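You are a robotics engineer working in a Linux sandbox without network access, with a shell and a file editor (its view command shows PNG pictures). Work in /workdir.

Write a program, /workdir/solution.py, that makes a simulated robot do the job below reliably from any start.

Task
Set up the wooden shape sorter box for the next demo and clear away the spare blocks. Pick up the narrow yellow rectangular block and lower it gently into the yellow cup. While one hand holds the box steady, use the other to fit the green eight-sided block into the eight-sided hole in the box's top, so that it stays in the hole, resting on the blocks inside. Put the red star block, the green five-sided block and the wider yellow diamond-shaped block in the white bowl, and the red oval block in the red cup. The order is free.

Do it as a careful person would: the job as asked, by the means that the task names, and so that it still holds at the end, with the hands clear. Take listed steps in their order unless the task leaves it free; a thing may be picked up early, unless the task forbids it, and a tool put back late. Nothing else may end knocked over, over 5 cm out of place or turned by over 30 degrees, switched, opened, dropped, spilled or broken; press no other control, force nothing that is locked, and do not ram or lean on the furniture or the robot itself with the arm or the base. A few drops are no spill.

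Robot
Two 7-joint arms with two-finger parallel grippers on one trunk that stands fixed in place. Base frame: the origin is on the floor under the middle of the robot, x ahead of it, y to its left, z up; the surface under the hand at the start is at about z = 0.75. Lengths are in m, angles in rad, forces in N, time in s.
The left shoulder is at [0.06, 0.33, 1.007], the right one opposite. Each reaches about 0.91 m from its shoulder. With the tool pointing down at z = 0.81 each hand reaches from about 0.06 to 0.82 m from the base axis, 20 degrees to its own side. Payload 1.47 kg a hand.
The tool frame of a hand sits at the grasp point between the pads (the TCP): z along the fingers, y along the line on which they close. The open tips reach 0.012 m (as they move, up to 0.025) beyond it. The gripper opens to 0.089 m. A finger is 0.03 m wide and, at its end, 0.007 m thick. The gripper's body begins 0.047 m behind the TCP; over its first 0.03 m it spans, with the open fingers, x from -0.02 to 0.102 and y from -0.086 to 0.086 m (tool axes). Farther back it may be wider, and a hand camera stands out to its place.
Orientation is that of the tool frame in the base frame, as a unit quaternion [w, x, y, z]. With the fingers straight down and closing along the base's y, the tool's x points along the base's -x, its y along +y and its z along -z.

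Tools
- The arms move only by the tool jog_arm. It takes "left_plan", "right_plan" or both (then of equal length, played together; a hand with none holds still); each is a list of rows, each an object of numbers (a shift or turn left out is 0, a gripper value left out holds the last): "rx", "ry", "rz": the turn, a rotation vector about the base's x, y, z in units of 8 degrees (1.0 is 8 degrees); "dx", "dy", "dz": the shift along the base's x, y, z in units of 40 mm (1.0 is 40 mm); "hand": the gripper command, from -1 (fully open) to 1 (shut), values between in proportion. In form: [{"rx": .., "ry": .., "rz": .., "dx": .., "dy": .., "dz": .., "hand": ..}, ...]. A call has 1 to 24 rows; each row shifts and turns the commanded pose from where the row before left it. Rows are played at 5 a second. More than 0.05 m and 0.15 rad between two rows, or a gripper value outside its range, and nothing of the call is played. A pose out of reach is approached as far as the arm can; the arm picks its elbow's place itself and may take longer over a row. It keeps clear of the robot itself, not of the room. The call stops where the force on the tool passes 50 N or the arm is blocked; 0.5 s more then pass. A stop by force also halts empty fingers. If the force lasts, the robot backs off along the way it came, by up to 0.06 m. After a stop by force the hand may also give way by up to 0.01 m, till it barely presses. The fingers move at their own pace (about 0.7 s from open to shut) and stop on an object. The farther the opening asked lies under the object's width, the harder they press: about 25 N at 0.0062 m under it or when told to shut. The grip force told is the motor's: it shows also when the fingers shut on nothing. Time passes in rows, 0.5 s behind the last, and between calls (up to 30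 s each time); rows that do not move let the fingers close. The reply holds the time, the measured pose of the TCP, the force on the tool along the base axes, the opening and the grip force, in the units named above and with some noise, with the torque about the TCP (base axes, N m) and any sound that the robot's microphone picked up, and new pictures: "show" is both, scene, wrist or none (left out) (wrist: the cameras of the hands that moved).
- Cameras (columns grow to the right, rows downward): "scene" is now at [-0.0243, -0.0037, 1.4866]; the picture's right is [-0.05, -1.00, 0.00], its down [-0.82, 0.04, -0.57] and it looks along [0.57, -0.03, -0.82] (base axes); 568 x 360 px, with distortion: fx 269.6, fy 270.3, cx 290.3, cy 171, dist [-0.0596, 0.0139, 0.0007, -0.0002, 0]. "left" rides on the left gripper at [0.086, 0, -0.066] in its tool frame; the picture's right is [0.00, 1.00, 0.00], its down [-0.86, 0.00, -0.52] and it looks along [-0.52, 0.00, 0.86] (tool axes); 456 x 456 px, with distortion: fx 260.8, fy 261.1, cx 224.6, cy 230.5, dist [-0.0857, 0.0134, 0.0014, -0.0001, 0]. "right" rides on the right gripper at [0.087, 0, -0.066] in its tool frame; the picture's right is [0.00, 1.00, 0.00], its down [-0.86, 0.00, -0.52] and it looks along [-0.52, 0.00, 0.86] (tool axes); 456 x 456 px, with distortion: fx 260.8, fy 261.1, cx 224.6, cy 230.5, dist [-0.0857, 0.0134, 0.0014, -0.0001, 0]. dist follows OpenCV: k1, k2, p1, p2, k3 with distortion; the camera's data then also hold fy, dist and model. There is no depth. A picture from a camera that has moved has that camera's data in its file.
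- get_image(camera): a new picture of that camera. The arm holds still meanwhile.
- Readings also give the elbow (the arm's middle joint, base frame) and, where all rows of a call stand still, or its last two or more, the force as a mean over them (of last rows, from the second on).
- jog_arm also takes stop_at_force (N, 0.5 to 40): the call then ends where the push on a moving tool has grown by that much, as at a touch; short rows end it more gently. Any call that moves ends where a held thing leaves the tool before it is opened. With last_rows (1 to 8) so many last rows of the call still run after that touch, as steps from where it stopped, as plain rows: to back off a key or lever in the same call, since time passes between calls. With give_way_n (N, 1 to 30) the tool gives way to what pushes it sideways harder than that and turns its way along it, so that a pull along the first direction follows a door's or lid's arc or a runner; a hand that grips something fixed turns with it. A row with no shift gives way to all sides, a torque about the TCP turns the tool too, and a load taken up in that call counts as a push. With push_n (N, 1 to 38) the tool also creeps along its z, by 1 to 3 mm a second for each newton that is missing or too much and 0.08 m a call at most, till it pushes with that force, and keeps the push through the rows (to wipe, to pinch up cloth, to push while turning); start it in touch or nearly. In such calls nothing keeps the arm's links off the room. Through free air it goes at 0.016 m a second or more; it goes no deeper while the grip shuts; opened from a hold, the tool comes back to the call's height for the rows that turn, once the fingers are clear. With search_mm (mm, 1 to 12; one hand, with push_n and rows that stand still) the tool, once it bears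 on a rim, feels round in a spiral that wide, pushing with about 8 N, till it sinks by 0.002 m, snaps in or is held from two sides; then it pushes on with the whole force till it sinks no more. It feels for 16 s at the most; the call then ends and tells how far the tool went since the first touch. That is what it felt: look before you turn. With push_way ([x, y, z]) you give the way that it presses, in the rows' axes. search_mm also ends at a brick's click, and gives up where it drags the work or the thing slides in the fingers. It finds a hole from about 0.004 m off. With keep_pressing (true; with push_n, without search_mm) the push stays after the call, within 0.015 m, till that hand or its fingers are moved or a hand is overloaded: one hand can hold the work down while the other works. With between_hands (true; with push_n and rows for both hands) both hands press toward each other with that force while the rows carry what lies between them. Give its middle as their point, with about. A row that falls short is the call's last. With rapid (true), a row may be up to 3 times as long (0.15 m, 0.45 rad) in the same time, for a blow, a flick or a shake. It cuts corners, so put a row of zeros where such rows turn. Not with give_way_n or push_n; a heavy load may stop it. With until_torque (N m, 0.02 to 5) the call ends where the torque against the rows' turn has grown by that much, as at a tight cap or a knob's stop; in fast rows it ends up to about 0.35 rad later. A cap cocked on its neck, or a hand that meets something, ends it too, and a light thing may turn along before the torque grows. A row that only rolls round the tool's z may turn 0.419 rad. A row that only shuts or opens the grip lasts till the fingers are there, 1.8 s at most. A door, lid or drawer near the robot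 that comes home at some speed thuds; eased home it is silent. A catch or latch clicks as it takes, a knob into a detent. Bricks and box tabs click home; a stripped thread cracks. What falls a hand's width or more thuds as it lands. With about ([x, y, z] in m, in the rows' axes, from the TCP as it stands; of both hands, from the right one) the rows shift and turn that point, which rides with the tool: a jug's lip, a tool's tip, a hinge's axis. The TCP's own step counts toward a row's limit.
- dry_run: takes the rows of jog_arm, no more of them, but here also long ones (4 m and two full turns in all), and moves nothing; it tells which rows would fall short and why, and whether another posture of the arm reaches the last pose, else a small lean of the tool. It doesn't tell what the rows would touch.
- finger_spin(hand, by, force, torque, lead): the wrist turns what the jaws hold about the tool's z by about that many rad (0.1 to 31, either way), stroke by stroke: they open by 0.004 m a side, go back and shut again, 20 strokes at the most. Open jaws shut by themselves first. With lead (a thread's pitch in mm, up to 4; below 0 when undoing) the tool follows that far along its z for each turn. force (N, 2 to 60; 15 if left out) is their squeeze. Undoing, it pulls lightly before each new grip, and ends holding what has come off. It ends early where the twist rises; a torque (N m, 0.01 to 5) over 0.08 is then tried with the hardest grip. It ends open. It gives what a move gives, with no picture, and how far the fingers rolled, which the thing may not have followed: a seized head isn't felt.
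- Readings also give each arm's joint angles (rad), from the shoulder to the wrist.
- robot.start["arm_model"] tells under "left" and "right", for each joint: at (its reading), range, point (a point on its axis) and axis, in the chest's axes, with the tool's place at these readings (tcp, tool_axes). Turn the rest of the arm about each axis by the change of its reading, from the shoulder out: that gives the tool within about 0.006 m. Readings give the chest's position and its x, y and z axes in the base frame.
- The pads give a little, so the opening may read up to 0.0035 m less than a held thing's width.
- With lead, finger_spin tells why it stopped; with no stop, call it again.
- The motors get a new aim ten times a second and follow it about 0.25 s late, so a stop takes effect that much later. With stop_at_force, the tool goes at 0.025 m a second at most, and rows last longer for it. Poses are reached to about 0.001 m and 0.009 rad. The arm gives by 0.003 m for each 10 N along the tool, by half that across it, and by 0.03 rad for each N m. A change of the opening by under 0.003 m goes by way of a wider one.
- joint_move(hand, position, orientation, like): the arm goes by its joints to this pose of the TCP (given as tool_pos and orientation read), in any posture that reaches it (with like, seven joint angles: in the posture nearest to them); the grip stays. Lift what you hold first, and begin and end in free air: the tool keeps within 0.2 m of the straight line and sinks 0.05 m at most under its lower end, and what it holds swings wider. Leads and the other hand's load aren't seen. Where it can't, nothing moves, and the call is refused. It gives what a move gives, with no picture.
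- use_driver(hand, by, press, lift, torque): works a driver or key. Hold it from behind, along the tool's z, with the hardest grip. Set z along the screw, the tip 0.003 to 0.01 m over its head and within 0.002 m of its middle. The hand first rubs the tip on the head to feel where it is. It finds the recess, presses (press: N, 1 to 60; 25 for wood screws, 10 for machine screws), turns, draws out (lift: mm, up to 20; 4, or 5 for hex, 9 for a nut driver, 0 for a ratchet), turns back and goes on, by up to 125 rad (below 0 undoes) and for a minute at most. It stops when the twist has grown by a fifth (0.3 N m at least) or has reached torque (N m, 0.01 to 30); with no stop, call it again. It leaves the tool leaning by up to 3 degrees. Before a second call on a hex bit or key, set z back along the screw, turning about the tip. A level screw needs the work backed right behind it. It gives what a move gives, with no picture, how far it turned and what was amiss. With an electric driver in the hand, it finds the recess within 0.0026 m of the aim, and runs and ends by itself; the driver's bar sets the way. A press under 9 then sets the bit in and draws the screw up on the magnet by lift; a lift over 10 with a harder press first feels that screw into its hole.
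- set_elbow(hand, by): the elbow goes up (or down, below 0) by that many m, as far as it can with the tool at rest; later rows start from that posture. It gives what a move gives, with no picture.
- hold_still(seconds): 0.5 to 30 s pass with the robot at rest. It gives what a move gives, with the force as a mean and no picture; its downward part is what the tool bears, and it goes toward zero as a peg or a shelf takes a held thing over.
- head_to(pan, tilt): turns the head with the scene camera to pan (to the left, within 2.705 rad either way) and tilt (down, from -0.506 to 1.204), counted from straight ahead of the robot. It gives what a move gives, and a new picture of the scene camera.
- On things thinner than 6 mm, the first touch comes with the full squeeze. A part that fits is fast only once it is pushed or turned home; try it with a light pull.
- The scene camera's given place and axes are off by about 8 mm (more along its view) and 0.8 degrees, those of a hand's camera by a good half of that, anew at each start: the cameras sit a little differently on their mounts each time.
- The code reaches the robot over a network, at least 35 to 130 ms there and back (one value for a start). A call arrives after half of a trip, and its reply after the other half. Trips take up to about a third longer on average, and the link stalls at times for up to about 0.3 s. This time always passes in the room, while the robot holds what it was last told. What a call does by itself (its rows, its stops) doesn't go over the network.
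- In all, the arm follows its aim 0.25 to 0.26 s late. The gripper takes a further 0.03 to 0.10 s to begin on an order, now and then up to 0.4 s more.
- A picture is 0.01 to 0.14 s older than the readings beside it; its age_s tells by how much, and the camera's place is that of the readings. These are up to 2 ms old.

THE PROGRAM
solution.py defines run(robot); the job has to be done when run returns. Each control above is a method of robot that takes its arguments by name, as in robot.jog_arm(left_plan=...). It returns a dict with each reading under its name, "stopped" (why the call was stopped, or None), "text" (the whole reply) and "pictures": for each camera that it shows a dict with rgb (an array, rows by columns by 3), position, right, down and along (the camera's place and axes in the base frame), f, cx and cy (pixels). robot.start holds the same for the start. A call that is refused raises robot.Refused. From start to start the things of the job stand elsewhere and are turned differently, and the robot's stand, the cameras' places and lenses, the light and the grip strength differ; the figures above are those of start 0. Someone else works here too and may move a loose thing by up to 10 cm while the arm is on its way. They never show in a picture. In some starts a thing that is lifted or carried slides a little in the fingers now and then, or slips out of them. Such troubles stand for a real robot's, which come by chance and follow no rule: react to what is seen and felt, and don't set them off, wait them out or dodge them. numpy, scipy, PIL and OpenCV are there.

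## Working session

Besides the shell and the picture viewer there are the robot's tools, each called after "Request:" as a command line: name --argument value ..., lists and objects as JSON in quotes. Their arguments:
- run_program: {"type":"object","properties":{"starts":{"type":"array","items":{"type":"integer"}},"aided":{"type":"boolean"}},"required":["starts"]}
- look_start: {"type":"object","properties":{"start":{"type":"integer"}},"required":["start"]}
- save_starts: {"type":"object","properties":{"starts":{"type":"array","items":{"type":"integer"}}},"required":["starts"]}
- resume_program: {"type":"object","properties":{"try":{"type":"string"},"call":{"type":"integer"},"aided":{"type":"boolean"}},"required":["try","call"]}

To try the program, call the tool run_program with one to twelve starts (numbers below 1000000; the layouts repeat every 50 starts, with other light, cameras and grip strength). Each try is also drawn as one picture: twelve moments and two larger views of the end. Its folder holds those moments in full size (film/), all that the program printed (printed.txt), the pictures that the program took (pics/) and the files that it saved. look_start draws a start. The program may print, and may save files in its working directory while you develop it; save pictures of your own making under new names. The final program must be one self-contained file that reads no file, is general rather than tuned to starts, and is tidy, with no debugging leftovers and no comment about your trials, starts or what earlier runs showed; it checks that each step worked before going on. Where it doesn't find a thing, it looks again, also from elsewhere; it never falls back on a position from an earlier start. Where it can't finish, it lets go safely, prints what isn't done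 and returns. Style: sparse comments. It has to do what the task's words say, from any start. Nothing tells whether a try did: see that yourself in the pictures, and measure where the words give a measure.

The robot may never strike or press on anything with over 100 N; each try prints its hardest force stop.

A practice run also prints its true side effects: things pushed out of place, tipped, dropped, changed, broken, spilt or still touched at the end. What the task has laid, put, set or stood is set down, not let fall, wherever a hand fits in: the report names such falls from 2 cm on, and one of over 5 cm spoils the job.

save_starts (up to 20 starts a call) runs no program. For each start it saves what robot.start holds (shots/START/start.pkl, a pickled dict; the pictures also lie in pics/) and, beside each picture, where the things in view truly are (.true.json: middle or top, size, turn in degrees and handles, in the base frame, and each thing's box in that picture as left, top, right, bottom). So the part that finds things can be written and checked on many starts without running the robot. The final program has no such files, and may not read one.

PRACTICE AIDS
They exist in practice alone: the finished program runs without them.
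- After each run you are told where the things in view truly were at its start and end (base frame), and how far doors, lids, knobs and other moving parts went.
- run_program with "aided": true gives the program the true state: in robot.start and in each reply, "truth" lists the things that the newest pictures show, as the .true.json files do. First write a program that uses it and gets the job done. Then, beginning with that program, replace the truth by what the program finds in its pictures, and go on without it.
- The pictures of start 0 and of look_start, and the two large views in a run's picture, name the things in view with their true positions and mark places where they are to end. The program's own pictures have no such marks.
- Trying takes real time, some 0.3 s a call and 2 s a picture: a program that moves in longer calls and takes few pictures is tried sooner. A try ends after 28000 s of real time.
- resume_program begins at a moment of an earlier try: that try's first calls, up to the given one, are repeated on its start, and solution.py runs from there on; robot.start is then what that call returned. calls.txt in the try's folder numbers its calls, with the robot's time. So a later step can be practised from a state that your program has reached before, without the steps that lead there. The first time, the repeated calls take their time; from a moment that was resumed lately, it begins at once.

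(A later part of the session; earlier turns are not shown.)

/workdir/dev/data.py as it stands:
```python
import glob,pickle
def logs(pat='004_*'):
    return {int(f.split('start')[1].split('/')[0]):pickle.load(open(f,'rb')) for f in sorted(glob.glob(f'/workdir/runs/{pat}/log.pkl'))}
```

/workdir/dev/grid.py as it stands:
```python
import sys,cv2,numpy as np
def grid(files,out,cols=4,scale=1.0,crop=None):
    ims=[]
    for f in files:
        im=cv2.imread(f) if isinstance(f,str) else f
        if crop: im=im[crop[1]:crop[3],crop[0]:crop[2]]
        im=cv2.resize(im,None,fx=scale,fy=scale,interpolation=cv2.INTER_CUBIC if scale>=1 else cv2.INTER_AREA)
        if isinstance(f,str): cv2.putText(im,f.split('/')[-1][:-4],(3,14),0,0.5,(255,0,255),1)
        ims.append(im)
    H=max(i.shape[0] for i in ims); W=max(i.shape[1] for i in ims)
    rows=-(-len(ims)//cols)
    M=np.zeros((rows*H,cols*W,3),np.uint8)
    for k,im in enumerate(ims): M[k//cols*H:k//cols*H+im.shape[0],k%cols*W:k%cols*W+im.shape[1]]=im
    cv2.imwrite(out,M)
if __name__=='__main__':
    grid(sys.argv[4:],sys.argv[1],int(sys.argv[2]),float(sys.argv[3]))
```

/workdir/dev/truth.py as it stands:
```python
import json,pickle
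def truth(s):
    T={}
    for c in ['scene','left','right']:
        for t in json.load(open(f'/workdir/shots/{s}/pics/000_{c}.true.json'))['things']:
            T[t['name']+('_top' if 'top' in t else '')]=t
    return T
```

```bash
cd /workdir && cat src/f_plan.py src/g_job.py
```

```text
# ---------------------------------------------------------------- planning

LEANS = (0.0, 0.1, 0.2, 0.3, 0.42, 0.55, -0.2, -0.4)
TALL_GEAR = np.array([0.78, 0.47]), 0.17  # the bench's far left corner, which the hands keep away from
SIDE_GEAR = -0.45, TABLE + 0.09  # and its right end, which they keep above
HOLDS = np.array([(0.054, 0.052), (0.054, -0.052), (0.025, 0.054), (0.025, -0.054), (0.057, -0.025),
                  (-0.01, 0.059), (-0.04, 0.059)])  # solid places on the box's top, in its frame
SHUT_GRIPPER = gripper_points(0.0)[0]
FREE_SPOTS = np.array(list(itertools.product(np.arange(0.42, 0.67, 0.04), np.arange(-0.28, 0.29, 0.04))))


class Plan:
    """A pose for a hand, with the block's pose there, its width between the pads, and how it is to stand later."""

    def __init__(self, hand, pose, cost, block=None, width=0.0, rest=None):
        self.hand, self.pose, self.cost, self.block, self.width, self.rest = hand, pose, cost, block, width, rest

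    def held(self):
        axes = tool_axes(self.pose)
        return Thing(self.block.name, (self.block.centre - self.pose[:3]) @ axes, axes.T @ self.block.axes)


def cheapest(plans):
    return min((plan for plan in plans if plan and plan.cost < np.inf), key=lambda plan: plan.cost, default=None)


def apart(a, b):
    return norm((a - b)[..., :3]) + 0.15 * norm((a - b)[..., 3:])


def grasps_on(hand, block):
    """Grasps from above, and for a lying block those that let a quarter turn stand it up."""
    ways = [(way, lean, False) for way in block.shape.grips @ block.axes.T if abs(way[2]) < 0.17 for lean in LEANS]
    if not block.upright:
        ways.append((np.cross(UP, block.axes[:, 2]), -0.5, True))
    for (way, lean, erects), sign in itertools.product(ways, (1, -1)):
        way = sign * unit(at_height(way, 0))
        span = (block.corners - block.centre) @ way
        yaw = bearing(way) + QUARTER
        axes = tool_axes(np.r_[0, 0, 0, yaw, lean * heading(yaw)])
        middle = block.centre + way * (span.max() + span.min()) / 2
        if erects:
            tip = at_height(middle, max(middle[2] - 0.008, block.bottom + 0.0105))
        else:
            tip = at_height(middle, block.top) + axes[:, 2] * (0.014 if block.name == "octagon" else 0.016)
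        pose = poses_from(hand.side, tip - axes[:, 2] * tip_length(np.ptp(span)), axes)
        end = -np.sign(block.axes[:, 2] @ axes[:, 2])
        rest = np.diag([1, end, end]) if erects or block.upright else block.axes
        yield Plan(hand, pose, lean ** 2 + np.ptp(span) / 0.02, block, np.ptp(span), rest)


class Planner:
    def __init__(self, world, hands):
        self.world, self.hands, self.known = world, hands, {}

    def other(self, hand):
        return self.hands[hand is self.hands[0]]

    def crowding(self, poses, opening, held=None, skip=None, wanted=0.012):
        """What it costs that the gripper, and the block that it holds, come nearer to things than wanted."""
        local, margins = gripper_points(opening)
        own = np.ones(len(local), bool)
        if held:
            load = np.r_[held.corners, (held.corners + np.roll(held.corners, 1, 0)) / 2]
            local, margins = np.r_[local, load], np.r_[margins, np.zeros(len(load))]
            own = np.r_[own, np.zeros(len(load), bool)]
        points = carry_to(poses, local)
        over_table = (points[:, own, 2] - margins[own]).min(1) - TABLE
        cost = np.where(over_table < 0.001, np.inf, excess(over_table, 0.006, -0.006))
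        for thing in self.world.obstacles():
            near = ((points[..., 2] < thing.top + wanted + 0.01)
                    & (norm(points[..., :2] - thing.centre[:2]) < thing.shape.radius + wanted + 0.04))
            if thing.name == skip or not near.any():
                continue
            entered = (thing.beside(poses) < 0) & (thing.name not in GOALS) & (wanted < 0.02)
            near &= own | ~entered[:, None]
            room = np.ones(near.shape)
            room[near] = thing.room(points[near], np.broadcast_to(entered[:, None], near.shape)[near])
            room = (room - margins).min(1)
            cost += np.where(room < np.where(entered, -0.004, 0.001), np.inf, 3 * excess(room, wanted, -wanted))
            cost += excess(room, 0.004, -0.003)
        cost += excess(norm(points[..., :2] - TALL_GEAR[0]).min(1), TALL_GEAR[1] + wanted, -0.05)
        beyond = np.minimum(SIDE_GEAR[0] - points[..., 1], SIDE_GEAR[1] - points[..., 2])[:, margins > 0]
        return cost + excess(beyond.max(1), -0.01, 0.025)

    def costs(self, hand, poses, opening, held=None, skip=None):
        """The costs of coming straight down to poses."""
        cost = np.maximum(strain(hand.side, poses), strain(hand.side, poses + 0.03 * RISE))
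        able = cost < np.inf
        if able.any():
            cost[able] += self.crowding(poses[able], opening, held, skip)
        return cost + 0.4 * np.minimum(apart(poses, hand.pose) / 0.06, 1)

    def spots(self, name, goal):
        """Places in a goal, or else on the table, for a block, each with a cost; and the yaws to try there."""
        yaws = np.arange(24) * np.pi / 12
        if goal is None:
            things = [thing for thing in self.world.obstacles() if thing.name != name]
            room = np.min([thing.beside(FREE_SPOTS) - 0.05 * (thing.name == "box") for thing in things], 0)
            home = self.world.things.get(GOALS[name])
            onward = min(norm(home.centre - at) for at in SHOULDER.values()) if home else np.inf
            far = [norm(FREE_SPOTS - at[:2]) for at in SHOULDER.values() if not home or norm(home.centre - at) <= onward]
            cost = excess(room, 0.1, -0.03) + excess(np.max(far, 0), 0.58, 0.08)
            best = np.argsort(cost)[:24]
            return FREE_SPOTS[best], cost[best], yaws[::2]
        if goal.name == "box":
            return goal.to_base(at_height([HOLE], 0))[:, :2], np.zeros(1), bearing(goal.axes[:, 0]) + yaws[::3]
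        if goal.name != "bowl":
            offsets = np.r_[[[0, 0]], ring(8, 0.002), ring(12, 0.0045)]
            return goal.centre[:2] + offsets, excess(norm(offsets), 0, 0.006), yaws
        offsets = np.concatenate([ring(18, radius) for radius in (0.018, 0.025, 0.032, 0.04)])
        places, inside = goal.centre[:2] + offsets, self.world.contents("bowl")
        cost = ((norm(offsets) - (0.018 if len(inside) == 2 else 0.027)) / 0.012) ** 2
        if len(inside) == 1:
            cost += norm(places - inside[0].centre[:2]) / 0.006 - 7
        return places, cost, yaws

    def placements(self, grasp, held, goal, avoid=()):
        """Ways to set a held block down in a goal, or on the table if that is None; the cheapest come first."""
        places, place_costs, yaws = self.spots(held.name, goal)
        place_costs = place_costs + sum(4 * np.exp(-(norm(places - spot[:2]) / 0.012) ** 2) for spot in avoid)
        i, j = np.divmod(np.arange(len(places) * len(yaws)), len(yaws))
        centres, axes = at_height(places[i], 0), (about_z(yaws) @ grasp.rest)[j]
        corners = held.shape.corners @ np.swapaxes(axes, 1, 2) + centres[:, None]
        level = TABLE if goal is None else SEAT if goal.name == "box" else goal.floor(corners)
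        centres[:, 2] = (level - corners[..., 2]).max(1)
        tools = axes @ held.axes.T
        poses = poses_from(grasp.hand.side, centres - tools @ held.centre, tools)
        cost, clear = place_costs[i], 0.0
        if goal and goal.name == "box":
            if abs(grasp.rest[2, 2]) < 0.9:
                return
            tips = carry_to(poses, gripper_points(grasp.width)[0])[..., 2].min(1)
            lift = np.maximum(BOX_TOP + 0.0015 - tips, 0)
            poses[:, 2], centres[:, 2], clear = poses[:, 2] + lift, centres[:, 2] + lift, 0.012
        elif goal:
            cost = cost + excess(centres[:, 2] + corners[..., 2].min(1), goal.floor(goal.centre), 0.015)
        cost = cost + self.costs(grasp.hand, poses + clear * RISE, grasp.width + RELEASE_PLAY, held, held.name)
        for k in np.argsort(cost)[:np.isfinite(cost).sum()]:
            yield Plan(grasp.hand, poses[k], cost[k], Thing(held.name, centres[k], axes[k]), grasp.width)

    def grasp(self, block):
        """The best grasp on a block, given where it has to go; it may be one for setting it aside first."""
        goal = self.world.things[GOALS[block.name]]
        known = self.known.setdefault((block.name, len(self.world.done), *(goal.centre // 0.02)), {})

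        def onward(grasp, goal):
            key = (grasp.hand.side, goal is None, round(grasp.width, 3), *np.abs(grasp.held().axes[:, 2]).round(1),
                   *np.round([tool_axes(grasp.pose)[2, 0], grasp.rest[2, 2] ** 2], 2))
            if key not in known:
                plan = next(self.placements(grasp, grasp.held(), goal), None)
                known[key] = plan.cost if plan else np.inf
            return known[key]

        grasps = [grasp for hand in self.hands for grasp in grasps_on(hand, block)]
        for hand in self.hands:
            own = [grasp for grasp in grasps if grasp.hand is hand]
            for width in {round(grasp.width, 3) for grasp in own}:
                alike = [grasp for grasp in own if round(grasp.width, 3) == width]
                costs = self.costs(hand, np.array([grasp.pose for grasp in alike]), width + GRASP_PLAY, skip=block.name)
                for grasp, cost in zip(alike, costs):
                    grasp.cost += cost
        standing = Thing.resting(block.name, block.centre)
        eventual = min(onward(grasp, goal) for hand in self.hands for grasp in grasps_on(hand, standing))
        if eventual == np.inf:
            return None
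        best = None
        for grasp in sorted(grasps, key=lambda plan: plan.cost):
            if grasp.cost + eventual >= (best.cost if best else np.inf):
                break
            aside = eventual + (5 if abs(grasp.rest[2, 2]) > 0.9 else 9)
            grasp.direct = onward(grasp, goal) < aside or onward(grasp, goal) < aside + onward(grasp, None)
            grasp.cost += onward(grasp, goal) if grasp.direct else aside + onward(grasp, None)
            best = cheapest([best, grasp])
        return best

    def steadying(self, fittings):
        """The best of the ways to fit the octagon, with a pose in which the other hand then bears on the box."""
        hand, box = self.other(fittings[0].hand), self.world.things["box"]
        mark, way, lean, flip = np.array(list(itertools.product(
            range(len(HOLDS)), np.arange(24) * np.pi / 12, (0.35, 0.55, 0.75, 0.95), (0, np.pi)))).T
        axes = tool_axes(np.c_[np.zeros((len(way), 3)), way + flip, lean[:, None] * heading(way)])
        touch = box.to_base(at_height(HOLDS, box.shape.height / 2))[mark.astype(int)]
        edge = tip_length(0) * axes[..., 2] - 0.015 * np.sign(axes[:, 2:, 0]) * axes[..., 0]
        poses = poses_from(hand.side, touch - edge, axes)
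        costs = self.costs(hand, poses + 0.012 * RISE, 0.0) + excess(lean, 0.55, 0.5)
        best, pair = np.inf, None
        for fitting, k in sorted(itertools.product(fittings, np.flatnonzero(costs < np.inf)),
                                 key=lambda entry: entry[0].cost + costs[entry[1]]):
            if fitting.cost + costs[k] >= best:
                break
            points = carry_to(poses[k] + np.array([[-0.09], [-0.04], [0.0], [0.03]]) * RISE, SHUT_GRIPPER)
            room = room_from_gripper(fitting.pose, fitting.width + RELEASE_PLAY, points).min()
            cost = fitting.cost + costs[k] + 4 * excess(room, 0.05, -0.04)
            if room > 0.01 and cost < best:
                best, pair = cost, (fitting, Plan(hand, poses[k], cost))
        return pair

    def route(self, hand, goal):
        """Up, across and down to a goal, no higher than it takes to pass everything well."""
        other, routes = self.other(hand), []
        lowest = max(hand.pose[2], goal[2])
        middle = (hand.pose + goal) / 2
        drawn_back = np.r_[min(middle[0], 0.42), np.clip(middle[1], -0.3, 0.25), middle[2:]]
        for height, via in itertools.product(np.arange(lowest, max(lowest, 1.08) + 0.01, 0.03), ([], [drawn_back])):
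            route = [within_reach(hand.side, np.r_[pose[:2], height, pose[3:]]) for pose in (hand.pose, *via, goal)]
            poses = waypoints(route, 0.03)
            room = room_from_gripper(other.pose, other.opening, carry_to(poses, gripper_points(hand.opening)[0])).min()
            crowding = self.crowding(poses, hand.opening, hand.held, wanted=0.045).max()
            cost = min(crowding, 100) + 4 * excess(room, 0.05, -0.04) + 2 * height + 0.3 * len(via)
            routes.append((cost, route + [goal]))
        return min(routes, key=lambda entry: entry[0])[1]


# ---------------------------------------------------------------- the job

PARKED = {"left": np.array([0.28, 0.5, 1.1, 0.5, 0, 0]), "right": np.array([0.28, -0.5, 1.1, -0.5, 0, 0])}
LOOKOUTS = {"left": [(0.42, 0.22, 1.12, 0, 0.3, 0), (0.58, 0.08, 1.12, 0, 0.3, 0), (0.58, 0.08, 1.1, 0, 0.65, 0)],
            "right": [(0.42, -0.24, 1.12, 0, 0.3, 0), (0.6, -0.26, 1.12, 0, 0.3, 0), (0.58, -0.2, 1.1, 0, 0.65, 0)]}
MORE_LOOKOUTS = {"left": [(0.33, 0.05, 1.05, 0, 0.3, 0), (0.45, 0.36, 1.05, -0.5, 0.3, -0.1),
                          (0.7, 0.12, 1.05, -0.4, 0.45, -0.1), (0.52, 0.0, 1.03, 0, 0.4, 0)],
                 "right": [(0.33, -0.12, 1.03, 0.3, 0.3, 0), (0.45, -0.45, 1.03, 0, 0.3, 0),
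                           (0.72, -0.38, 1.03, 0, 0.45, 0), (0.72, -0.1, 1.03, 0.3, 0.45, 0.1)]}


class Job:
    def __init__(self, robot):
        self.robot, self.world = robot, World()
        self.hands = [Hand(robot, "left"), Hand(robot, "right")]
        self.planner = Planner(self.world, self.hands)

    def run(self):
        for hand in self.hands:
            self.park(hand)
        for hand in self.hands:
            self.survey(hand)
        for name in list(GOALS) * 2:
            if name not in self.world.done:
                self.transfer(name)

    def finish(self):
        for hand in self.hands:
            try:
                if hand.held:
                    self.put_away(hand)
                self.park(hand)
            except (Setback, self.robot.Refused) as trouble:
                print(f"The {hand.side} hand could not be cleared: {trouble}.")
        for name, goal in GOALS.items():
            if name not in self.world.done:
                print(f"Not done: the {name} block is not in the {goal}.")

    # -------------------------------------------------------- moving and looking

    def travel(self, hand, goal, tolerance=0.005):
        goal = within_reach(hand.side, goal)
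        route = self.planner.route(hand, goal) if apart(hand.pose * (1 - RISE), goal * (1 - RISE)) > 0.02 else [goal]
        hand.go(route, tolerance, 0.03 if hand.held else 0.04)

    def rise(self, hand, height):
        hand.go([within_reach(hand.side, hand.pose + height * RISE)], step=0.02)

    def park(self, hand):
        if apart(hand.pose, PARKED[hand.side]) > 0.02:
            self.travel(hand, PARKED[hand.side], 0.015)

    def view(self, hand):
        """A new picture from a hand, which also tells how the hand holds its block."""
        view = View(hand.snap(), hand.mount)
        if hand.held:
            fit = fit_held(view, hand.carried(), hand.axes)
            if fit.sure:
                hand.hold(fit)
        other = self.planner.other(hand)
        bodies = hand.parts()[:8] + other.parts() + [each.carried().corners for each in self.hands if each.held]
        view.blind = view.hands = view.silhouette(bodies, 3)
        self.world.held = next((each.held.name for each in self.hands if each.held), None)
        return view

    def look(self, hand):
        view = self.view(hand)
        self.world.see(view)
        return view

    def survey(self, hand):
        """A first look over the bench, whose pictures also serve to calibrate the hand's camera."""
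        hand.grip(WIDEST)
        pictures, parts = [], []
        for pose in LOOKOUTS[hand.side] + MORE_LOOKOUTS[hand.side]:
            self.travel(hand, pose)
            pictures.append(hand.snap())
            parts.append(hand.parts()[:8])
            if len(pictures) >= len(LOOKOUTS[hand.side]) and hand.calibrate(pictures):
                break
        for picture, fingers in zip(pictures, parts):
            self.world.see(View(picture, hand.mount, fingers))
        self.park(hand)

    def search(self, name, near=None):
        """Looks for a thing, first round a given place and then all over the bench."""
        holding = [hand for hand in self.hands if hand.held]
        poses = [(hand, np.array(pose)) for table in (LOOKOUTS, MORE_LOOKOUTS) for hand in holding or self.hands
                 for pose in table[hand.side]]
        if near is not None:
            poses.sort(key=lambda entry: (norm(entry[1][:2] - near[:2]) > 0.25, entry[0].side))
            hand = (holding or sorted(self.hands, key=lambda each: norm(each.pose[:2] - near[:2])))[0]
            if norm(hand.pose[:2] - near[:2]) < 0.15:
                poses.insert(0, (hand, np.r_[hand.pose[:2], max(hand.pose[2], 1.03), hand.pose[3:]]))
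        for hand, pose in poses:
            if name not in self.world.missing():
                break
            self.park(self.planner.other(hand))
            self.travel(hand, pose)
            self.look(hand)

    def find(self, name):
        self.search(name, self.world.last_seen.get(name))
        if name not in self.world.things:
            raise Setback(f"the {name} was not found")
        return self.world.things[name]

    def approach(self, make_plan, heights):
        """Brings a hand down over its planned pose in stages, looking and planning anew at each."""
        stage, last = 0, None
        for _ in range(12):
            plan = make_plan()
            change = apart(plan.pose, last.pose) if last and last.hand is plan.hand else np.inf
            if change > 0.02:
                stage = 0
            elif stage == len(heights):
                if change < 0.005:
                    return plan
                stage -= 1
            self.park(self.planner.other(plan.hand))
            self.travel(plan.hand, plan.pose + heights[stage] * RISE)
            if not plan.hand.held:
                plan.hand.grip(plan.width + GRASP_PLAY)
            self.look(plan.hand)
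            stage, last = stage + 1, plan
        raise Setback("the target did not keep still")

    # -------------------------------------------------------- the steps

    def transfer(self, name):
        """Takes a block to its goal, by way of the table where one grasp won't do."""
        failures, grasp, tried = 0, None, []
        for _ in range(10):
            try:
                if not (grasp and grasp.hand.held):
                    grasp = self.pick(name)
                if grasp and not grasp.direct:
                    self.set_down(grasp, None, tried)
                elif grasp and name == "octagon":
                    self.fit(grasp)
                elif grasp:
                    self.set_down(grasp, GOALS[name], tried)
            except (Setback, self.robot.Refused) as trouble:
                print(f"{name}: {trouble}.")
                failures += 1
                if grasp and failures % 3 == 0:
                    grasp.direct = False
                self.regroup()
            if name in self.world.done or failures > 6:
                break
        for hand in self.hands:
            if hand.held:
                self.put_away(hand)

    def regroup(self):
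        """After a setback the hands draw clear, and whatever fell comes to rest."""
        for hand in sorted(self.hands, key=lambda each: each.held is None):
            if hand.pose[2] < 1.0:
                hand.move([within_reach(hand.side, hand.pose + 0.07 * RISE)], 0.01)
        self.robot.hold_still(seconds=2)
        self.world.held = next((each.held.name for each in self.hands if each.held), None)

    def put_away(self, hand):
        """Gets rid of a held block by setting it on the table."""
        grasp = Plan(hand, hand.pose, 0.0, width=hand.opening, rest=hand.rest)
        self.set_down(grasp, None, [])

    def pick(self, name):
        """Grasps a block and lifts it; gives the grasp, or None if the block turns out to be in its place."""
        def make_plan():
            for other in ("box", *VESSELS):
                self.search(other, self.world.last_seen.get(other))
            block, goal = self.find(name), self.find(GOALS[name])
            plan = self.planner.grasp(block)
            if not plan:
                raise Setback("no grasp has room")
            return plan

        grasp = self.approach(make_plan, (0.085, 0.03))
        hand = grasp.hand
        hand.go([grasp.pose + 0.025 * RISE], 0.0015)
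        if hand.lower(grasp.pose, 5) and hand.pose[2] > grasp.pose[2] + 0.003:
            raise Setback("the fingers met something")
        hand.grip(0.0)
        if not -0.009 < hand.opening - grasp.width < 0.004:
            hand.grip(max(hand.opening, grasp.width) + GRASP_PLAY)
            raise Setback("the fingers did not close on it")
        hand.hold(self.world.things.pop(name))
        hand.rest = grasp.rest
        self.rise(hand, 0.06)
        self.look(hand)
        return grasp

    def set_down(self, grasp, goal, tried):
        """Lowers the held block into a vessel, or onto the table if goal is None, and lets go."""
        hand, name = grasp.hand, grasp.block.name

        def make_plan():
            plan = next(self.planner.placements(grasp, hand.held, goal and self.find(goal), tried), None)
            if not plan:
                grasp.direct = False
                raise Setback("there is no room to set it down")
            return plan

        rim = SHAPES[goal].height if goal else 0.02
        plan = self.approach(make_plan, (rim + 0.06, rim + 0.012))
        hand.go([plan.pose + (rim + 0.008) * RISE], 0.001)
        for force in (4, 7):
            if not hand.lower(plan.pose + 0.008 * RISE, force):
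                hand.lower(plan.pose - 0.008 * RISE, 3, 0.0015)
            if hand.pose[2] < plan.pose[2] + 0.012:
                break
        else:
            tried.append(plan.block.centre)
            raise Setback("it met something on the way down")
        block = hand.release()
        if goal:
            self.world.stow(block)
        else:
            self.world.things[name] = Thing.resting(name, block.centre, plan.block.axes)
        self.rise(hand, rim + 0.055)
        view = self.look(hand)
        if goal:
            self.world.review(view, goal)

    def fit(self, grasp):
        """Seats the octagon in its hole while the other hand holds the box down."""
        hand, helper = grasp.hand, self.planner.other(grasp.hand)

        def fittings():
            plans = list(self.planner.placements(grasp, hand.held, self.find("box")))
            if not plans:
                grasp.direct = False
                raise Setback("the hole can't be reached with this grasp")
            return plans

        def same_fitting():
            plan = min(fittings(), key=lambda each: apart(each.pose, fitting.pose))
            if apart(plan.pose, fitting.pose) > 0.012:
                raise Setback("the box or the block has moved")
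            return plan

        self.park(helper)
        fitting = fittings()[0]
        for _ in range(5):
            self.travel(hand, fitting.pose + 0.09 * RISE)
            self.look(hand)
            last, pair = fitting, self.planner.steadying(fittings())
            if not pair:
                grasp.direct = False
                raise Setback("the hands have no room together")
            fitting, steadying = pair
            if apart(fitting.pose, last.pose) < 0.015:
                break
        helper.grip(0.0)
        self.travel(helper, steadying.pose + 0.025 * RISE, 0.002)
        self.look(hand)
        fitting = same_fitting()
        self.press(helper, steadying.pose)
        entry = BOX_TOP - fitting.block.bottom
        for height in (0.035, 0.01):
            hand.go([fitting.pose + (entry + height) * RISE], 0.002, 0.015)
            self.look(hand)
            fitting = same_fitting()
        hand.go([fitting.pose + (entry + 0.004) * RISE], 0.0005)
        if hand.lower(fitting.pose, 4, 0.002) and hand.pose[2] > fitting.pose[2] + 0.004:
            hand.play([{"dz": 0.0}], push_n=8, push_way=[0, 0, -1], search_mm=5)
            if hand.pose[2] > fitting.pose[2] + 0.005:
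                raise Setback("it did not go into the hole")
            hand.move([hand.pose + 0.003 * RISE])
        hand.release()
        self.world.stow(Thing.resting("octagon", fitting.block.centre, fitting.block.axes, SEAT))
        self.rise(hand, 0.06)
        self.world.review(self.look(hand), "box")
        self.rise(helper, 0.03)
        self.park(helper)

    def press(self, hand, pose):
        """Bears down on the box's top, and keeps doing so."""
        if not hand.lower(pose - 0.008 * RISE, 4, 0.002) or abs(hand.pose[2] - pose[2]) > 0.008:
            raise Setback("the box's top was not where it was seen")
        hand.play([{"dz": 0.0}] * 6, push_n=10, push_way=[0, 0, -1], keep_pressing=True)


def run(robot):
    job = Job(robot)
    try:
        job.run()
    except (Setback, robot.Refused) as trouble:
        print(f"Stopped: {trouble}.")
    job.finish()
```

```bash
cd /workdir && cat dev/harness.py dev/lib.py && ls runs runs/005_start0 && cat runs/005_start0/printed.txt | head -40
```

```text
# ======== dev harness
import pickle as _pk, time as _time, traceback as _tb, builtins as _bi, zlib as _zl
_LOG=[]; _TXT=open('log.txt','w'); _T={}; _S={'n':0,'t':0}
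np.set_printoptions(precision=3,suppress=True,linewidth=200)
def _say(*a): _bi.print(f"[{_S['n']} t{_S['t']:.0f} c{_time.process_time():.0f}]",*a,file=_TXT,flush=True)
def print(*a): _say('PRINT',*a); _bi.print(_S['n'],*a)
def _pack(t): return None if t is None else (t.name,t.centre,t.axes,t.score,t.spread)
class _Robot:
    def __init__(s,r): s.r=r; s.start=r.start; s.Refused=r.Refused; s.note(r.start)
    def note(s,rep):
        _S['t']=rep.get('time',_S['t'])
        if rep.get('truth'):
            _S['truth']={t['name']+('_top' if 'top' in t else ''):t for t in rep['truth']}; _T.update(_S['truth'])
    def __getattr__(s,name):
        def call(**k):
            _S['n']+=1; rep=getattr(s.r,name)(**k); s.note(rep)
            h='left' if 'left_plan' in k or k.get('hand')=='left' else 'right'
            o={a:b for a,b in k.items() if not a.endswith('_plan')}; rows=k.get(h+'_plan',[])
            if h+'_tool_pos' in rep: _say('   ',name,h[0],len(rows),o or '',rows[0] if rows and 'hand' in rows[0] else '','pos',rep[h+'_tool_pos'],'f',rep[h+'_ft_force'],'w',rep[h+'_opening'],rep[h+'_grip_force'],'J',np.round(rep[h+'_joint angles'],1),'el',rep[h+'_elbow'][2],('STOP '+str(rep['stopped'])) if rep.get('stopped') else '')
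            extra=[l for l in rep.get('text','').split('\n') if l and not l.startswith(('left_','right_','time','chest','head','truth'))]
            if extra and not k.get('show') or any('sound' in l or 'heard' in l for l in extra): _say('      text:',' / '.join(extra)[:400])
            return rep
        return call
_TN={'box':'shape sorter box','yellow cup':'cup yellow_top','red cup':'cup red_top','bowl':'bowl_top'}
def _desc(t):
    o=f'{t.name} {np.round(t.centre,3)} {"" if t.upright else "LYING "}s{t.score:.2f} sp{t.spread*1000:.0f}'
    tr=_S.get('truth',{}).get(_TN.get(t.name,t.name+' block'))
    if tr:
        c=np.array(tr.get('centre',tr.get('top')),float)
        if t.name in('star','pentagon'): c-=about_z(np.radians(tr['yaw']))[:,1]*.002
        e=(t.centre-c)*1000; p=t.shape.period or 2*np.pi
        o+=f" ERR {np.round(e[:2] if 'top' in tr else e,1)}"+('' if 'top' in tr else f" {np.degrees(wrap(bearing(t.axes[:,0])-np.radians(tr['yaw']),p)):.0f} tilt {np.degrees(np.arccos(min(1,abs(t.axes[2,2])))):.0f}/{tr.get('tilt')}")
    return o
def _wrap(cls,name,fn):
    old=getattr(cls,name); setattr(cls,name,lambda *a,**k: fn(old,*a,**k))
def _init(old,v,picture,mount,parts=()):
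    old(v,picture,mount,parts); v.pic,v.mount=picture,mount
_wrap(View,'__init__',_init)
def _see(old,w,v):
    before=dict(w.things); done=dict(w.done); old(w,v)
    for n in SHAPES:
        if w.things.get(n) is not before.get(n): _say('  see',len(_LOG),_desc(w.things[n]) if n in w.things else n+' LOST')
    pic=dict(v.pic); pic['rgb']=cv2.imencode('.png',pic['rgb'])[1]
    _LOG.append(dict(n=_S['n'],pic=pic,mount=v.mount,hands=np.packbits(v.hands),before=[_pack(t) for t in before.values()],after=[_pack(t) for t in w.things.values()],done=[_pack(t) for t in done.values()],held=w.held,inhand=_S.pop('inhand',None),truth=_S.get('truth'),all=dict(_T)))
_wrap(World,'see',_see)
_fit_held=fit_held
def fit_held(view,block,tool):
    f=_fit_held(view,block,tool); _S['inhand']=(_pack(block),_pack(f),tool)
    _say('  held',len(_LOG),_desc(f),'moved',np.round((f.centre-block.centre)@tool*1000,1),np.round(Rotation.from_matrix(f.axes@block.axes.T).as_rotvec(degrees=True)@tool,1)); return f
def _step(name):
    def f(old,j,*a,**k):
        _say('==',name,[x for x in a if isinstance(x,str)]); return old(j,*a,**k)
    return f
for _n in('survey','transfer','pick','set_down','fit','press','regroup','finish','put_away'): _wrap(Job,_n,_step(_n))
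def _travel(old,j,h,goal,*a):
    _say(' travel',h.side,np.array(goal)); return old(j,h,goal,*a)
_wrap(Job,'travel',_travel)
def _cal(old,h,p):
    r=old(h,p); _say(' calibrate',h.side,r,h.mount*1000); return r
_wrap(Hand,'calibrate',_cal)
def _grasp(old,p,b):
    g=old(p,b); _say(' grasp',b.name,*((g.hand.side,g.pose,'cost',round(g.cost,1),'direct',g.direct,'w',round(g.width,4)) if g else ['NONE'])); return g
_wrap(Planner,'grasp',_grasp)
def _lower(old,h,pose,*a):
    r=old(h,pose,*a); _say(' lower',a,r,'miss',np.round((h.pose-pose)*1000,1)); return r
_wrap(Hand,'lower',_lower)
def _review(old,w,v,goal):
    r=old(w,v,goal); _say(' review',goal,r,[_desc(b) for b in w.contents(goal)]); return r
_wrap(World,'review',_review)
_run=run
def run(robot):
    try: _run(_Robot(robot))
    except Exception: print(_tb.format_exc()[-700:])
    _say('END'); _pk.dump(_LOG,open('log.pkl','wb'))
import glob,sys,pickle,time,json
sys.path.insert(0,'/workdir/dev')
for f in sorted(glob.glob('/workdir/src/[a-y]_*.py')): exec(compile(open(f).read(),f,'exec'))
from data import logs
from grid import grid
from truth import truth
np.set_printoptions(precision=2,suppress=True,linewidth=170)
TN={'box':'shape sorter box','yellow cup':'cup yellow_top','red cup':'cup red_top','bowl':'bowl_top'}
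def true_thing(T,n):
    t=T.get(TN.get(n,n+' block'))
    if t is None: return None
    if 'top' in t: return Thing.resting(n,np.array(t['top']))
    A=about_z(np.radians(t['yaw']))
    return Thing(n,np.array(t['centre'])-(A[:,1]*0.002 if n in('star','pentagon') else 0),A)
def draw(v,things,scale=1,im=None):
    if im is None: im=cv2.resize(v.rgb.astype(np.uint8)[...,::-1],None,fx=scale,fy=scale,interpolation=cv2.INTER_CUBIC).copy()
    for t in things:
        if t is None: continue
        P,_,outer=v.edges_of(t); P=t.to_base(P)
        if outer is None: outer=np.ones(len(P),bool)
        for p,o in zip((v.project(P)+.5)*scale-.5,outer): cv2.circle(im,tuple((p*8).astype(int)),6,(255,0,255) if o else (255,128,0),-1,cv2.LINE_AA,3)
    return im
def mask_line(im,m,scale=1,col=(0,255,0)):
    for c in cv2.findContours(m.astype(np.uint8),cv2.RETR_LIST,cv2.CHAIN_APPROX_SIMPLE)[0]: cv2.polylines(im,[(c*scale).astype(np.int32)],True,col)
    return im
def err(a,b):
    e=(a.centre-b.centre)[:2]*1000
    p=a.shape.period or (2*np.pi if a.name=='box' else 0)
    return np.r_[e,np.degrees(wrap(bearing(a.axes[:,0])-bearing(b.axes[:,0]),p)) if p else 0]
class Fake:
    def __init__(s,start): s.start=start
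    def jog_arm(s,**k): return s.start
def hand_at(e,h=None):
    return Hand(Fake(dict(e['state'],pictures={e['cam']:e['pic']})),h or e['cam'])
runs:
003_start0
004_start1
004_start11
004_start13
004_start20
004_start25
004_start3
004_start32
004_start4
004_start7
004_start9
005_start0

runs/005_start0:
calls.txt
film
film.png
log.pkl
log.txt
pics
printed.txt
solution.py
57 rectangle: the target did not keep still.
119 oval: the target did not keep still.
145 oval: the target did not keep still.
171 oval: the target did not keep still.
238 diamond: the target did not keep still.
264 diamond: the target did not keep still.
290 diamond: the target did not keep still.
316 diamond: the target did not keep still.
342 diamond: the target did not keep still.
368 diamond: the target did not keep still.
394 diamond: the target did not keep still.
448 pentagon: it met something on the way down.
466 pentagon: it met something on the way down.
477 pentagon: it met something on the way down.
522 pentagon: it met something on the way down.
539 pentagon: it met something on the way down.
583 octagon: the right arm fell short.
594 octagon: the right arm fell short.
605 octagon: the right arm fell short.
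644 octagon: the right arm fell short.
655 octagon: the right arm fell short.
666 octagon: the right arm fell short.
703 octagon: the right arm fell short.
704 ^
  File "solution.py", line 1237, in put_away
    self.set_down(grasp, None, [])
    ~~~~~~~~~~~~~^^^^^^^^^^^^^^^^^
  File "solution.py", line 1399, in <lambda>
    old=getattr(cls,name); setattr(cls,name,lambda *a,**k: fn(old,*a,**k))
                                                           ~~^^^^^^^^^^^^
  File "solution.py", line 1416, in f
    _say('==',name,[x for x in a if isinstance(x,str)]); return old(j,*a,**k)
                                                                ~~~^^^^^^^^^^
  File "solution.py", line 1267, in set_down
    hand, name = grasp.hand, grasp.block.name
                             ^^^^^^^^^^^^^^^^
AttributeError: 'NoneType' object has no attribute 'name'
```

```bash
cd /workdir/runs/005_start0 && grep -v "^\[[0-9]* t[0-9]* c[0-9]*\]     " log.txt | grep -v " see \|text:" | cut -c1-170 | sed -n 20,140p
```

```text
[21 t53 c8] == pick ['rectangle']
[21 t53 c9]  grasp rectangle left [0.57  0.199 0.941 0.001 0.2   0.   ] cost 5.3 direct True w 0.023
[21 t53 c9]  travel left [0.57  0.199 1.026 0.001 0.2   0.   ]
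[25 t60 c11]  grasp rectangle left [ 0.571  0.198  0.941 -0.018  0.2   -0.004] cost 5.3 direct True w 0.023
[25 t60 c11]  travel left [ 0.571  0.198  0.971 -0.018  0.2   -0.004]
[27 t64 c11]  grasp rectangle left [ 0.571  0.198  0.941 -0.02   0.2   -0.004] cost 5.1 direct True w 0.023
[29 t67 c11]  lower (5,) False miss [ 2.  -0.3 -0.5  0.4  4.3  0. ]
[33 t71 c12]   held 10 rectangle [0.571 0.198 0.971] s0.73 sp3 ERR [-1.1 -0.4 -1.6] 0 tilt 1/0 moved [-2.3  0.7  0.8] [-0.5 -0.5 -0.4]
[33 t71 c12] == set_down ['yellow cup']
[33 t71 c12]  travel left [ 0.753  0.095  0.922 -0.006  0.214  0.009]
[35 t76 c13]   held 11 rectangle [0.752 0.094 0.894] s0.48 sp3 ERR [-0.3 -0.9 -1.5] -0 tilt 1/1 moved [ 0.3  0.1 -0.1] [-0.2  0.5 -0.2]
[35 t76 c13]  travel left [ 0.754  0.094  0.922 -0.271  0.201 -0.042]
[37 t79 c13]   held 12 rectangle [0.752 0.095 0.893] s0.49 sp3 ERR [-0.2  0.3 -0.8] 0 tilt 0/1 moved [ 0.2 -0.4  0. ] [-0.1  0.   0.1]
[37 t79 c14]  travel left [ 0.754  0.095  0.922 -0.008  0.205  0.014]
[39 t82 c14]   held 13 rectangle [0.751 0.095 0.893] s0.48 sp3 ERR [-1.1 -1.  -1. ] -0 tilt 0/1 moved [-0.1  0.5 -0. ] [-0.1  0.  -0. ]
[39 t82 c15]  travel left [ 0.754  0.094  0.922 -0.27   0.201 -0.038]
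[41 t86 c15]   held 14 rectangle [0.752 0.094 0.893] s0.49 sp3 ERR [-0.7 -0.7 -1.1] 0 tilt 0/1 moved [ 0.3 -0.2 -0.1] [ 0.1 -0.   0.1]
[41 t86 c16]  travel left [ 0.753  0.094  0.922 -0.006  0.205  0.014]
[43 t90 c16]   held 15 rectangle [0.75  0.095 0.894] s0.50 sp3 ERR [-0.8 -0.1 -1.2] 0 tilt 0/1 moved [-0.4  0.1 -0. ] [-0.1 -0.  -0. ]
[43 t90 c16]  travel left [ 0.754  0.094  0.874 -0.007  0.206  0.015]
[45 t92 c17]   held 16 rectangle [0.752 0.095 0.844] s0.42 sp3 ERR [-0.2 -0.4 -0.9] 0 tilt 0/1 moved [0.3 0.1 0. ] [0.  0.2 0.2]
[45 t92 c17]  travel left [ 0.754  0.094  0.922 -0.266  0.198 -0.038]
[47 t96 c18]   held 17 rectangle [0.752 0.094 0.893] s0.49 sp3 ERR [-0.7  0.2 -0.8] 0 tilt 0/1 moved [-0.3 -0.5 -0.2] [ 0.1 -0.3 -0.1]
[47 t96 c18]  travel left [ 0.754  0.094  0.922 -0.006  0.206  0.013]
[49 t99 c19]   held 18 rectangle [0.753 0.095 0.892] s0.46 sp3 ERR [-0.2 -0.5 -0.6] 1 tilt 0/1 moved [0.1 0.5 0.4] [-0.1 -0.   0. ]
[49 t99 c19]  travel left [ 0.754  0.094  0.874 -0.006  0.206  0.015]
[51 t102 c19]   held 19 rectangle [0.753 0.094 0.845] s0.43 sp3 ERR [-0.4 -0.4 -0.8] -0 tilt 0/1 moved [ 0.2  0.  -0.4] [0.1 0.5 0. ]
[51 t102 c20]  travel left [ 0.754  0.094  0.922 -0.268  0.195 -0.039]
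[53 t106 c20]   held 20 rectangle [0.751 0.095 0.893] s0.51 sp3 ERR [-0.7 -0.2 -1.1] 0 tilt 0/1 moved [-0.2 -0.4  0.4] [-0.  -0.4  0. ]
[53 t106 c20]  travel left [ 0.754  0.095  0.922 -0.005  0.205  0.013]
[55 t109 c21]   held 21 rectangle [0.751 0.094 0.893] s0.48 sp3 ERR [-0.5 -0.5 -0.7] -0 tilt 0/1 moved [0.1 0.4 0.1] [-0.   0.1  0.1]
[55 t109 c21]  travel left [ 0.754  0.094  0.922 -0.266  0.2   -0.039]
[57 t112 c22]   held 22 rectangle [0.753 0.095 0.894] s0.50 sp3 ERR [-0.2  0.4 -1.4] -0 tilt 0/1 moved [-0.1 -0.6 -0.2] [ 0.1 -0.   0.1]
[57 t112 c22] PRINT rectangle: the target did not keep still.
[57 t112 c22] == regroup []
[59 t117 c22] == set_down ['yellow cup']
[59 t117 c22]  travel left [ 0.754  0.095  0.922 -0.003  0.204  0.013]
[61 t120 c22]   held 23 rectangle [0.75  0.094 0.894] s0.49 sp3 ERR [-0.8 -0.6 -1.3] -0 tilt 0/0 moved [0.  0.5 0. ] [-0.  0.  0.]
[61 t120 c23]  travel left [ 0.754  0.094  0.922 -0.264  0.2   -0.04 ]
[63 t124 c23]   held 24 rectangle [0.753 0.095 0.893] s0.48 sp3 ERR [-0.7 -0.4 -1.5] 0 tilt 0/1 moved [ 0.1 -0.2  0. ] [ 0.1 -0.  -0.1]
[63 t124 c23]  travel left [ 0.754  0.095  0.922 -0.004  0.204  0.012]
[65 t127 c24]   held 25 rectangle [0.751 0.094 0.893] s0.48 sp3 ERR [-0.6 -1.  -0.7] -0 tilt 0/1 moved [-0.4  0.  -0. ] [-0.1  0.1  0.1]
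[65 t127 c24]  travel left [ 0.754  0.094  0.874 -0.002  0.203  0.014]
[67 t130 c24]   held 26 rectangle [0.752 0.095 0.845] s0.43 sp3 ERR [-0.1 -0.1 -0.7] -0 tilt 0/1 moved [ 0.7  0.2 -0.1] [-0.   0.2 -0.1]
[67 t130 c24]  travel left [ 0.754  0.094  0.922 -0.266  0.197 -0.038]
[69 t133 c25]   held 27 rectangle [0.754 0.094 0.892] s0.50 sp3 ERR [-0.3  0.3 -1.5] -0 tilt 0/1 moved [-0.4 -0.3 -0.1] [ 0.1 -0.2 -0. ]
[69 t133 c25]  travel left [ 0.754  0.095  0.922 -0.005  0.203  0.012]
[71 t136 c26]   held 28 rectangle [0.751 0.095 0.893] s0.48 sp3 ERR [-0.4 -0.4 -0.8] -0 tilt 0/1 moved [0.1 0.1 0.2] [-0.2  0.   0.1]
[71 t136 c26]  travel left [ 0.754  0.094  0.874 -0.003  0.203  0.016]
[73 t139 c26]   held 29 rectangle [0.752 0.093 0.845] s0.43 sp3 ERR [-0.6 -0.  -0.8] -0 tilt 0/1 moved [-0.  -0.1  0. ] [0.1 0.2 0. ]
[75 t144 c27]  lower (4,) False miss [-0.8  1.3 -0.9  4.6  0.8  1.6]
[77 t147 c27]  lower (3, 0.0015) True miss [0.6 0.4 7.  4.6 0.8 1.6]
[81 t152 c27]  review yellow cup None ['rectangle [0.753 0.095 0.773] s0.00 sp3 ERR [-0.8  0.1 -1. ] 0 tilt 0/0']
[81 t152 c27] == transfer ['oval']
[81 t152 c27] == pick ['oval']
[81 t152 c29]  grasp oval right [ 0.576 -0.106  0.798 -0.787 -0.    -0.   ] cost 4.2 direct True w 0.0297
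[81 t152 c29]  travel left [0.28 0.5  1.1  0.5  0.   0.  ]
[82 t160 c29]  travel right [ 0.576 -0.106  0.883 -0.787  0.     0.   ]
[86 t167 c31]  grasp oval right [ 0.575 -0.104  0.798 -0.785 -0.    -0.   ] cost 4.2 direct True w 0.0297
[86 t167 c31]  travel right [ 0.575 -0.104  0.828 -0.785  0.     0.   ]
[88 t171 c31]  grasp oval right [ 0.576 -0.104  0.798 -0.793 -0.    -0.   ] cost 4.0 direct True w 0.0297
[91 t175 c31]  lower (5,) False miss [-0.5 -0.8  0.6 -7.8 -0.8 -1.8]
[95 t179 c32]   held 33 oval [ 0.575 -0.104  0.829] s0.63 sp3 ERR [-0.1  0.5 -0.6] 1 tilt 1/0 moved [-0.2  0.7 -0.1] [-0.5 -0.9  0.6]
[95 t179 c32] == set_down ['red cup']
[95 t179 c32]  travel right [ 0.694 -0.062  0.925  0.264  0.015  0.012]
[97 t184 c33]   held 34 oval [ 0.694 -0.063  0.896] s0.57 sp3 ERR [-0.5 -0.5 -0.6] 1 tilt 1/1 moved [-0.5  0.3  0. ] [-0.1  1.3  0.1]
[97 t184 c33]  travel right [ 0.694 -0.063  0.877  0.265 -0.008  0.006]
[99 t187 c34]   held 35 oval [ 0.693 -0.061  0.848] s0.44 sp3 ERR [-1.4 -0.3 -0.4] 1 tilt 1/1 moved [-0.3  0.   0.5] [ 0.6 -0.2 -0.2]
[99 t187 c34]  travel right [ 0.693 -0.063  0.926  0.786 -0.001 -0.003]
[101 t191 c35]   held 36 oval [ 0.693 -0.066  0.896] s0.56 sp3 ERR [-0.9 -1.   0. ] 0 tilt 0/0 moved [ 0.3  0.1 -0.6] [-0.3 -0.1  0.6]
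[101 t191 c35]  travel right [ 0.695 -0.063  0.925  0.273 -0.002  0.004]
[103 t195 c36]   held 37 oval [ 0.694 -0.064  0.896] s0.56 sp3 ERR [-0.9 -0.5 -0.1] 0 tilt 1/0 moved [ 0.4 -0.1  0. ] [-0.1  0.3 -0.4]
[103 t195 c36]  travel right [ 0.694 -0.063  0.877  0.266 -0.008  0.004]
[105 t198 c37]   held 38 oval [ 0.692 -0.063  0.848] s0.46 sp3 ERR [-1.1  0.1  0.1] 0 tilt 0/0 moved [-0.4 -0.3  0.2] [ 0.4 -0.1 -0.2]
[105 t198 c37]  travel right [ 0.695 -0.062  0.925  0.525 -0.004 -0.003]
[107 t201 c38]   held 39 oval [ 0.695 -0.063  0.896] s0.55 sp3 ERR [-0.5 -1.2  0.3] 0 tilt 1/0 moved [ 0.2  0.6 -0.3] [-0.3 -1.4  0.1]
[107 t201 c38]  travel right [ 0.694 -0.063  0.925  0.266  0.019  0.01 ]
[109 t205 c39]   held 40 oval [ 0.693 -0.063  0.895] s0.58 sp3 ERR [-0.9 -0.2 -0.5] 0 tilt 1/1 moved [ 0.1 -0.2  0.3] [-0.1  1.6  0. ]
[109 t205 c39]  travel right [ 0.694 -0.063  0.877  0.266 -0.008  0.005]
[111 t207 c39]   held 41 oval [ 0.693 -0.063  0.848] s0.46 sp3 ERR [-1.4 -0.1 -0.2] 1 tilt 0/0 moved [-0.1 -0.3 -0.2] [ 0.4 -0.1 -0.2]
[111 t207 c39]  travel right [ 0.695 -0.062  0.925  0.526 -0.004 -0.003]
[113 t211 c40]   held 42 oval [ 0.695 -0.062  0.896] s0.57 sp3 ERR [-0.2 -0.9 -0.5] 1 tilt 2/0 moved [0.2 0.2 0.2] [-0.2 -1.6  0.3]
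[113 t211 c40]  travel right [ 0.693 -0.063  0.925  0.269  0.022  0.009]
[115 t214 c41]   held 43 oval [ 0.693 -0.063  0.896] s0.56 sp3 ERR [-0.2 -0.1 -0. ] 0 tilt 2/1 moved [ 0.3  0.1 -0.1] [-0.2  1.8 -0.2]
[115 t214 c41]  travel right [ 0.694 -0.063  0.877  0.266 -0.009  0.003]
[117 t217 c42]   held 44 oval [ 0.692 -0.064  0.847] s0.45 sp3 ERR [-1.4 -0.6 -0.3] 1 tilt 0/0 moved [-0.8 -0.2  0.3] [ 0.2 -0.2 -0.2]
[117 t217 c42]  travel right [ 0.693 -0.062  0.925  0.001 -0.004  0.001]
[119 t220 c43]   held 45 oval [ 0.694 -0.062  0.898] s0.54 sp3 ERR [-0.7 -0.1 -0.4] 1 tilt 1/0 moved [ 0.8  0.1 -0.3] [-0.6 -0.6 -0.7]
[119 t220 c43] PRINT oval: the target did not keep still.
[119 t220 c43] == regroup []
[121 t226 c43] == set_down ['red cup']
[121 t226 c43]  travel right [ 0.694 -0.063  0.925  0.251  0.003  0.014]
[123 t229 c43]   held 46 oval [ 0.693 -0.063  0.896] s0.57 sp3 ERR [-0.7 -0.4  0.4] 0 tilt 1/1 moved [-0.4  0.2 -0.1] [0.3 0.7 0.8]
[123 t229 c44]  travel right [ 0.695 -0.062  0.877  0.266 -0.008  0.005]
[125 t231 c44]   held 47 oval [ 0.693 -0.061  0.848] s0.46 sp3 ERR [-0.9 -0.1 -0.6] 1 tilt 0/0 moved [-0.3 -0.6  0.2] [ 0.5 -0.1 -0.3]
[125 t231 c44]  travel right [ 0.693 -0.063  0.925  0.785 -0.001 -0.005]
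[127 t235 c45]   held 48 oval [ 0.694 -0.065  0.896] s0.55 sp3 ERR [-0.7 -1.1  0. ] 0 tilt 0/0 moved [ 0.1  0.6 -0.3] [-0.4 -0.2  0.6]
[127 t235 c45]  travel right [ 0.695 -0.063  0.925  0.272 -0.002  0.004]
[129 t239 c46]   held 49 oval [ 0.694 -0.064  0.896] s0.56 sp3 ERR [-1.1 -0.7  0. ] 1 tilt 0/0 moved [ 0.6  0.  -0. ] [-0.2  0.5 -0.3]
[129 t239 c46]  travel right [ 0.694 -0.063  0.877  0.267 -0.011  0.005]
[131 t242 c47]   held 50 oval [ 0.693 -0.062  0.847] s0.45 sp3 ERR [-1.4 -0.2 -0.5] 1 tilt 1/0 moved [-0.7 -0.3  0.5] [ 0.6 -0.3 -0.1]
[131 t242 c47]  travel right [ 0.693 -0.063  0.925  0.788 -0.001 -0.004]
[133 t246 c48]   held 51 oval [ 0.694 -0.064  0.897] s0.55 sp3 ERR [-0.3 -1.3 -0.2] 0 tilt 0/0 moved [ 0.2  0.3 -0.4] [-0.5 -0.2  0.4]
[133 t246 c48]  travel right [ 0.695 -0.063  0.925  0.271 -0.003  0.005]
[135 t250 c48]   held 52 oval [ 0.694 -0.064  0.895] s0.56 sp3 ERR [-1.3 -0.1 -0.6] 1 tilt 0/0 moved [ 0.1 -0.3 -0.1] [-0.   0.5 -0.2]
[135 t250 c49]  travel right [ 0.694 -0.063  0.877  0.268 -0.011  0.004]
[137 t252 c49]   held 53 oval [ 0.693 -0.063  0.848] s0.45 sp3 ERR [-1.6 -0.5 -0.7] 0 tilt 1/1 moved [-0.2 -0.   0.2] [ 0.4 -0.3 -0.2]
[137 t252 c49]  travel right [ 0.695 -0.062  0.925  0.525 -0.003 -0.003]
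[139 t256 c50]   held 54 oval [ 0.693 -0.062  0.895] s0.55 sp3 ERR [-0.6  0.   0.3] 0 tilt 1/1 moved [ 0.6  0.1 -0. ] [-0.3 -1.4  0.3]
[139 t256 c51]  travel right [ 0.693 -0.063  0.925  0.269  0.019  0.009]
[141 t259 c51]   held 55 oval [ 0.694 -0.063  0.897] s0.57 sp3 ERR [-1.2 -0.4 -0.4] 1 tilt 2/1 moved [-0.3 -0.   0. ] [-0.   1.6 -0.2]
[141 t259 c51]  travel right [ 0.694 -0.063  0.877  0.265 -0.009  0.002]
[143 t262 c52]   held 56 oval [ 0.692 -0.063  0.848] s0.46 sp3 ERR [-0.9 -0.2 -0.5] 1 tilt 0/0 moved [-0.4  0.   0.1] [ 0.3 -0.3 -0.1]
[143 t262 c52]  travel right [ 0.695 -0.062  0.925  0.526 -0.002 -0.003]
[145 t266 c53]   held 57 oval [ 0.694 -0.064  0.896] s0.56 sp3 ERR [-0.6 -0.6  0.1] 1 tilt 2/0 moved [ 0.6  0.2 -0.3] [-0.2 -1.4  0.2]
[145 t266 c53] PRINT oval: the target did not keep still.
[145 t266 c53] == regroup []
[147 t271 c53] == set_down ['red cup']
[147 t271 c53]  travel right [ 0.693 -0.063  0.925  0.268  0.02   0.008]
[149 t274 c54]   held 58 oval [ 0.694 -0.063  0.897] s0.57 sp3 ERR [-1.   0.2 -0.1] 0 tilt 2/1 moved [ 0.1 -0.1  0.3] [-0.1  1.8  0. ]
[149 t274 c54]  travel right [ 0.694 -0.063  0.877  0.269 -0.011  0.002]
```

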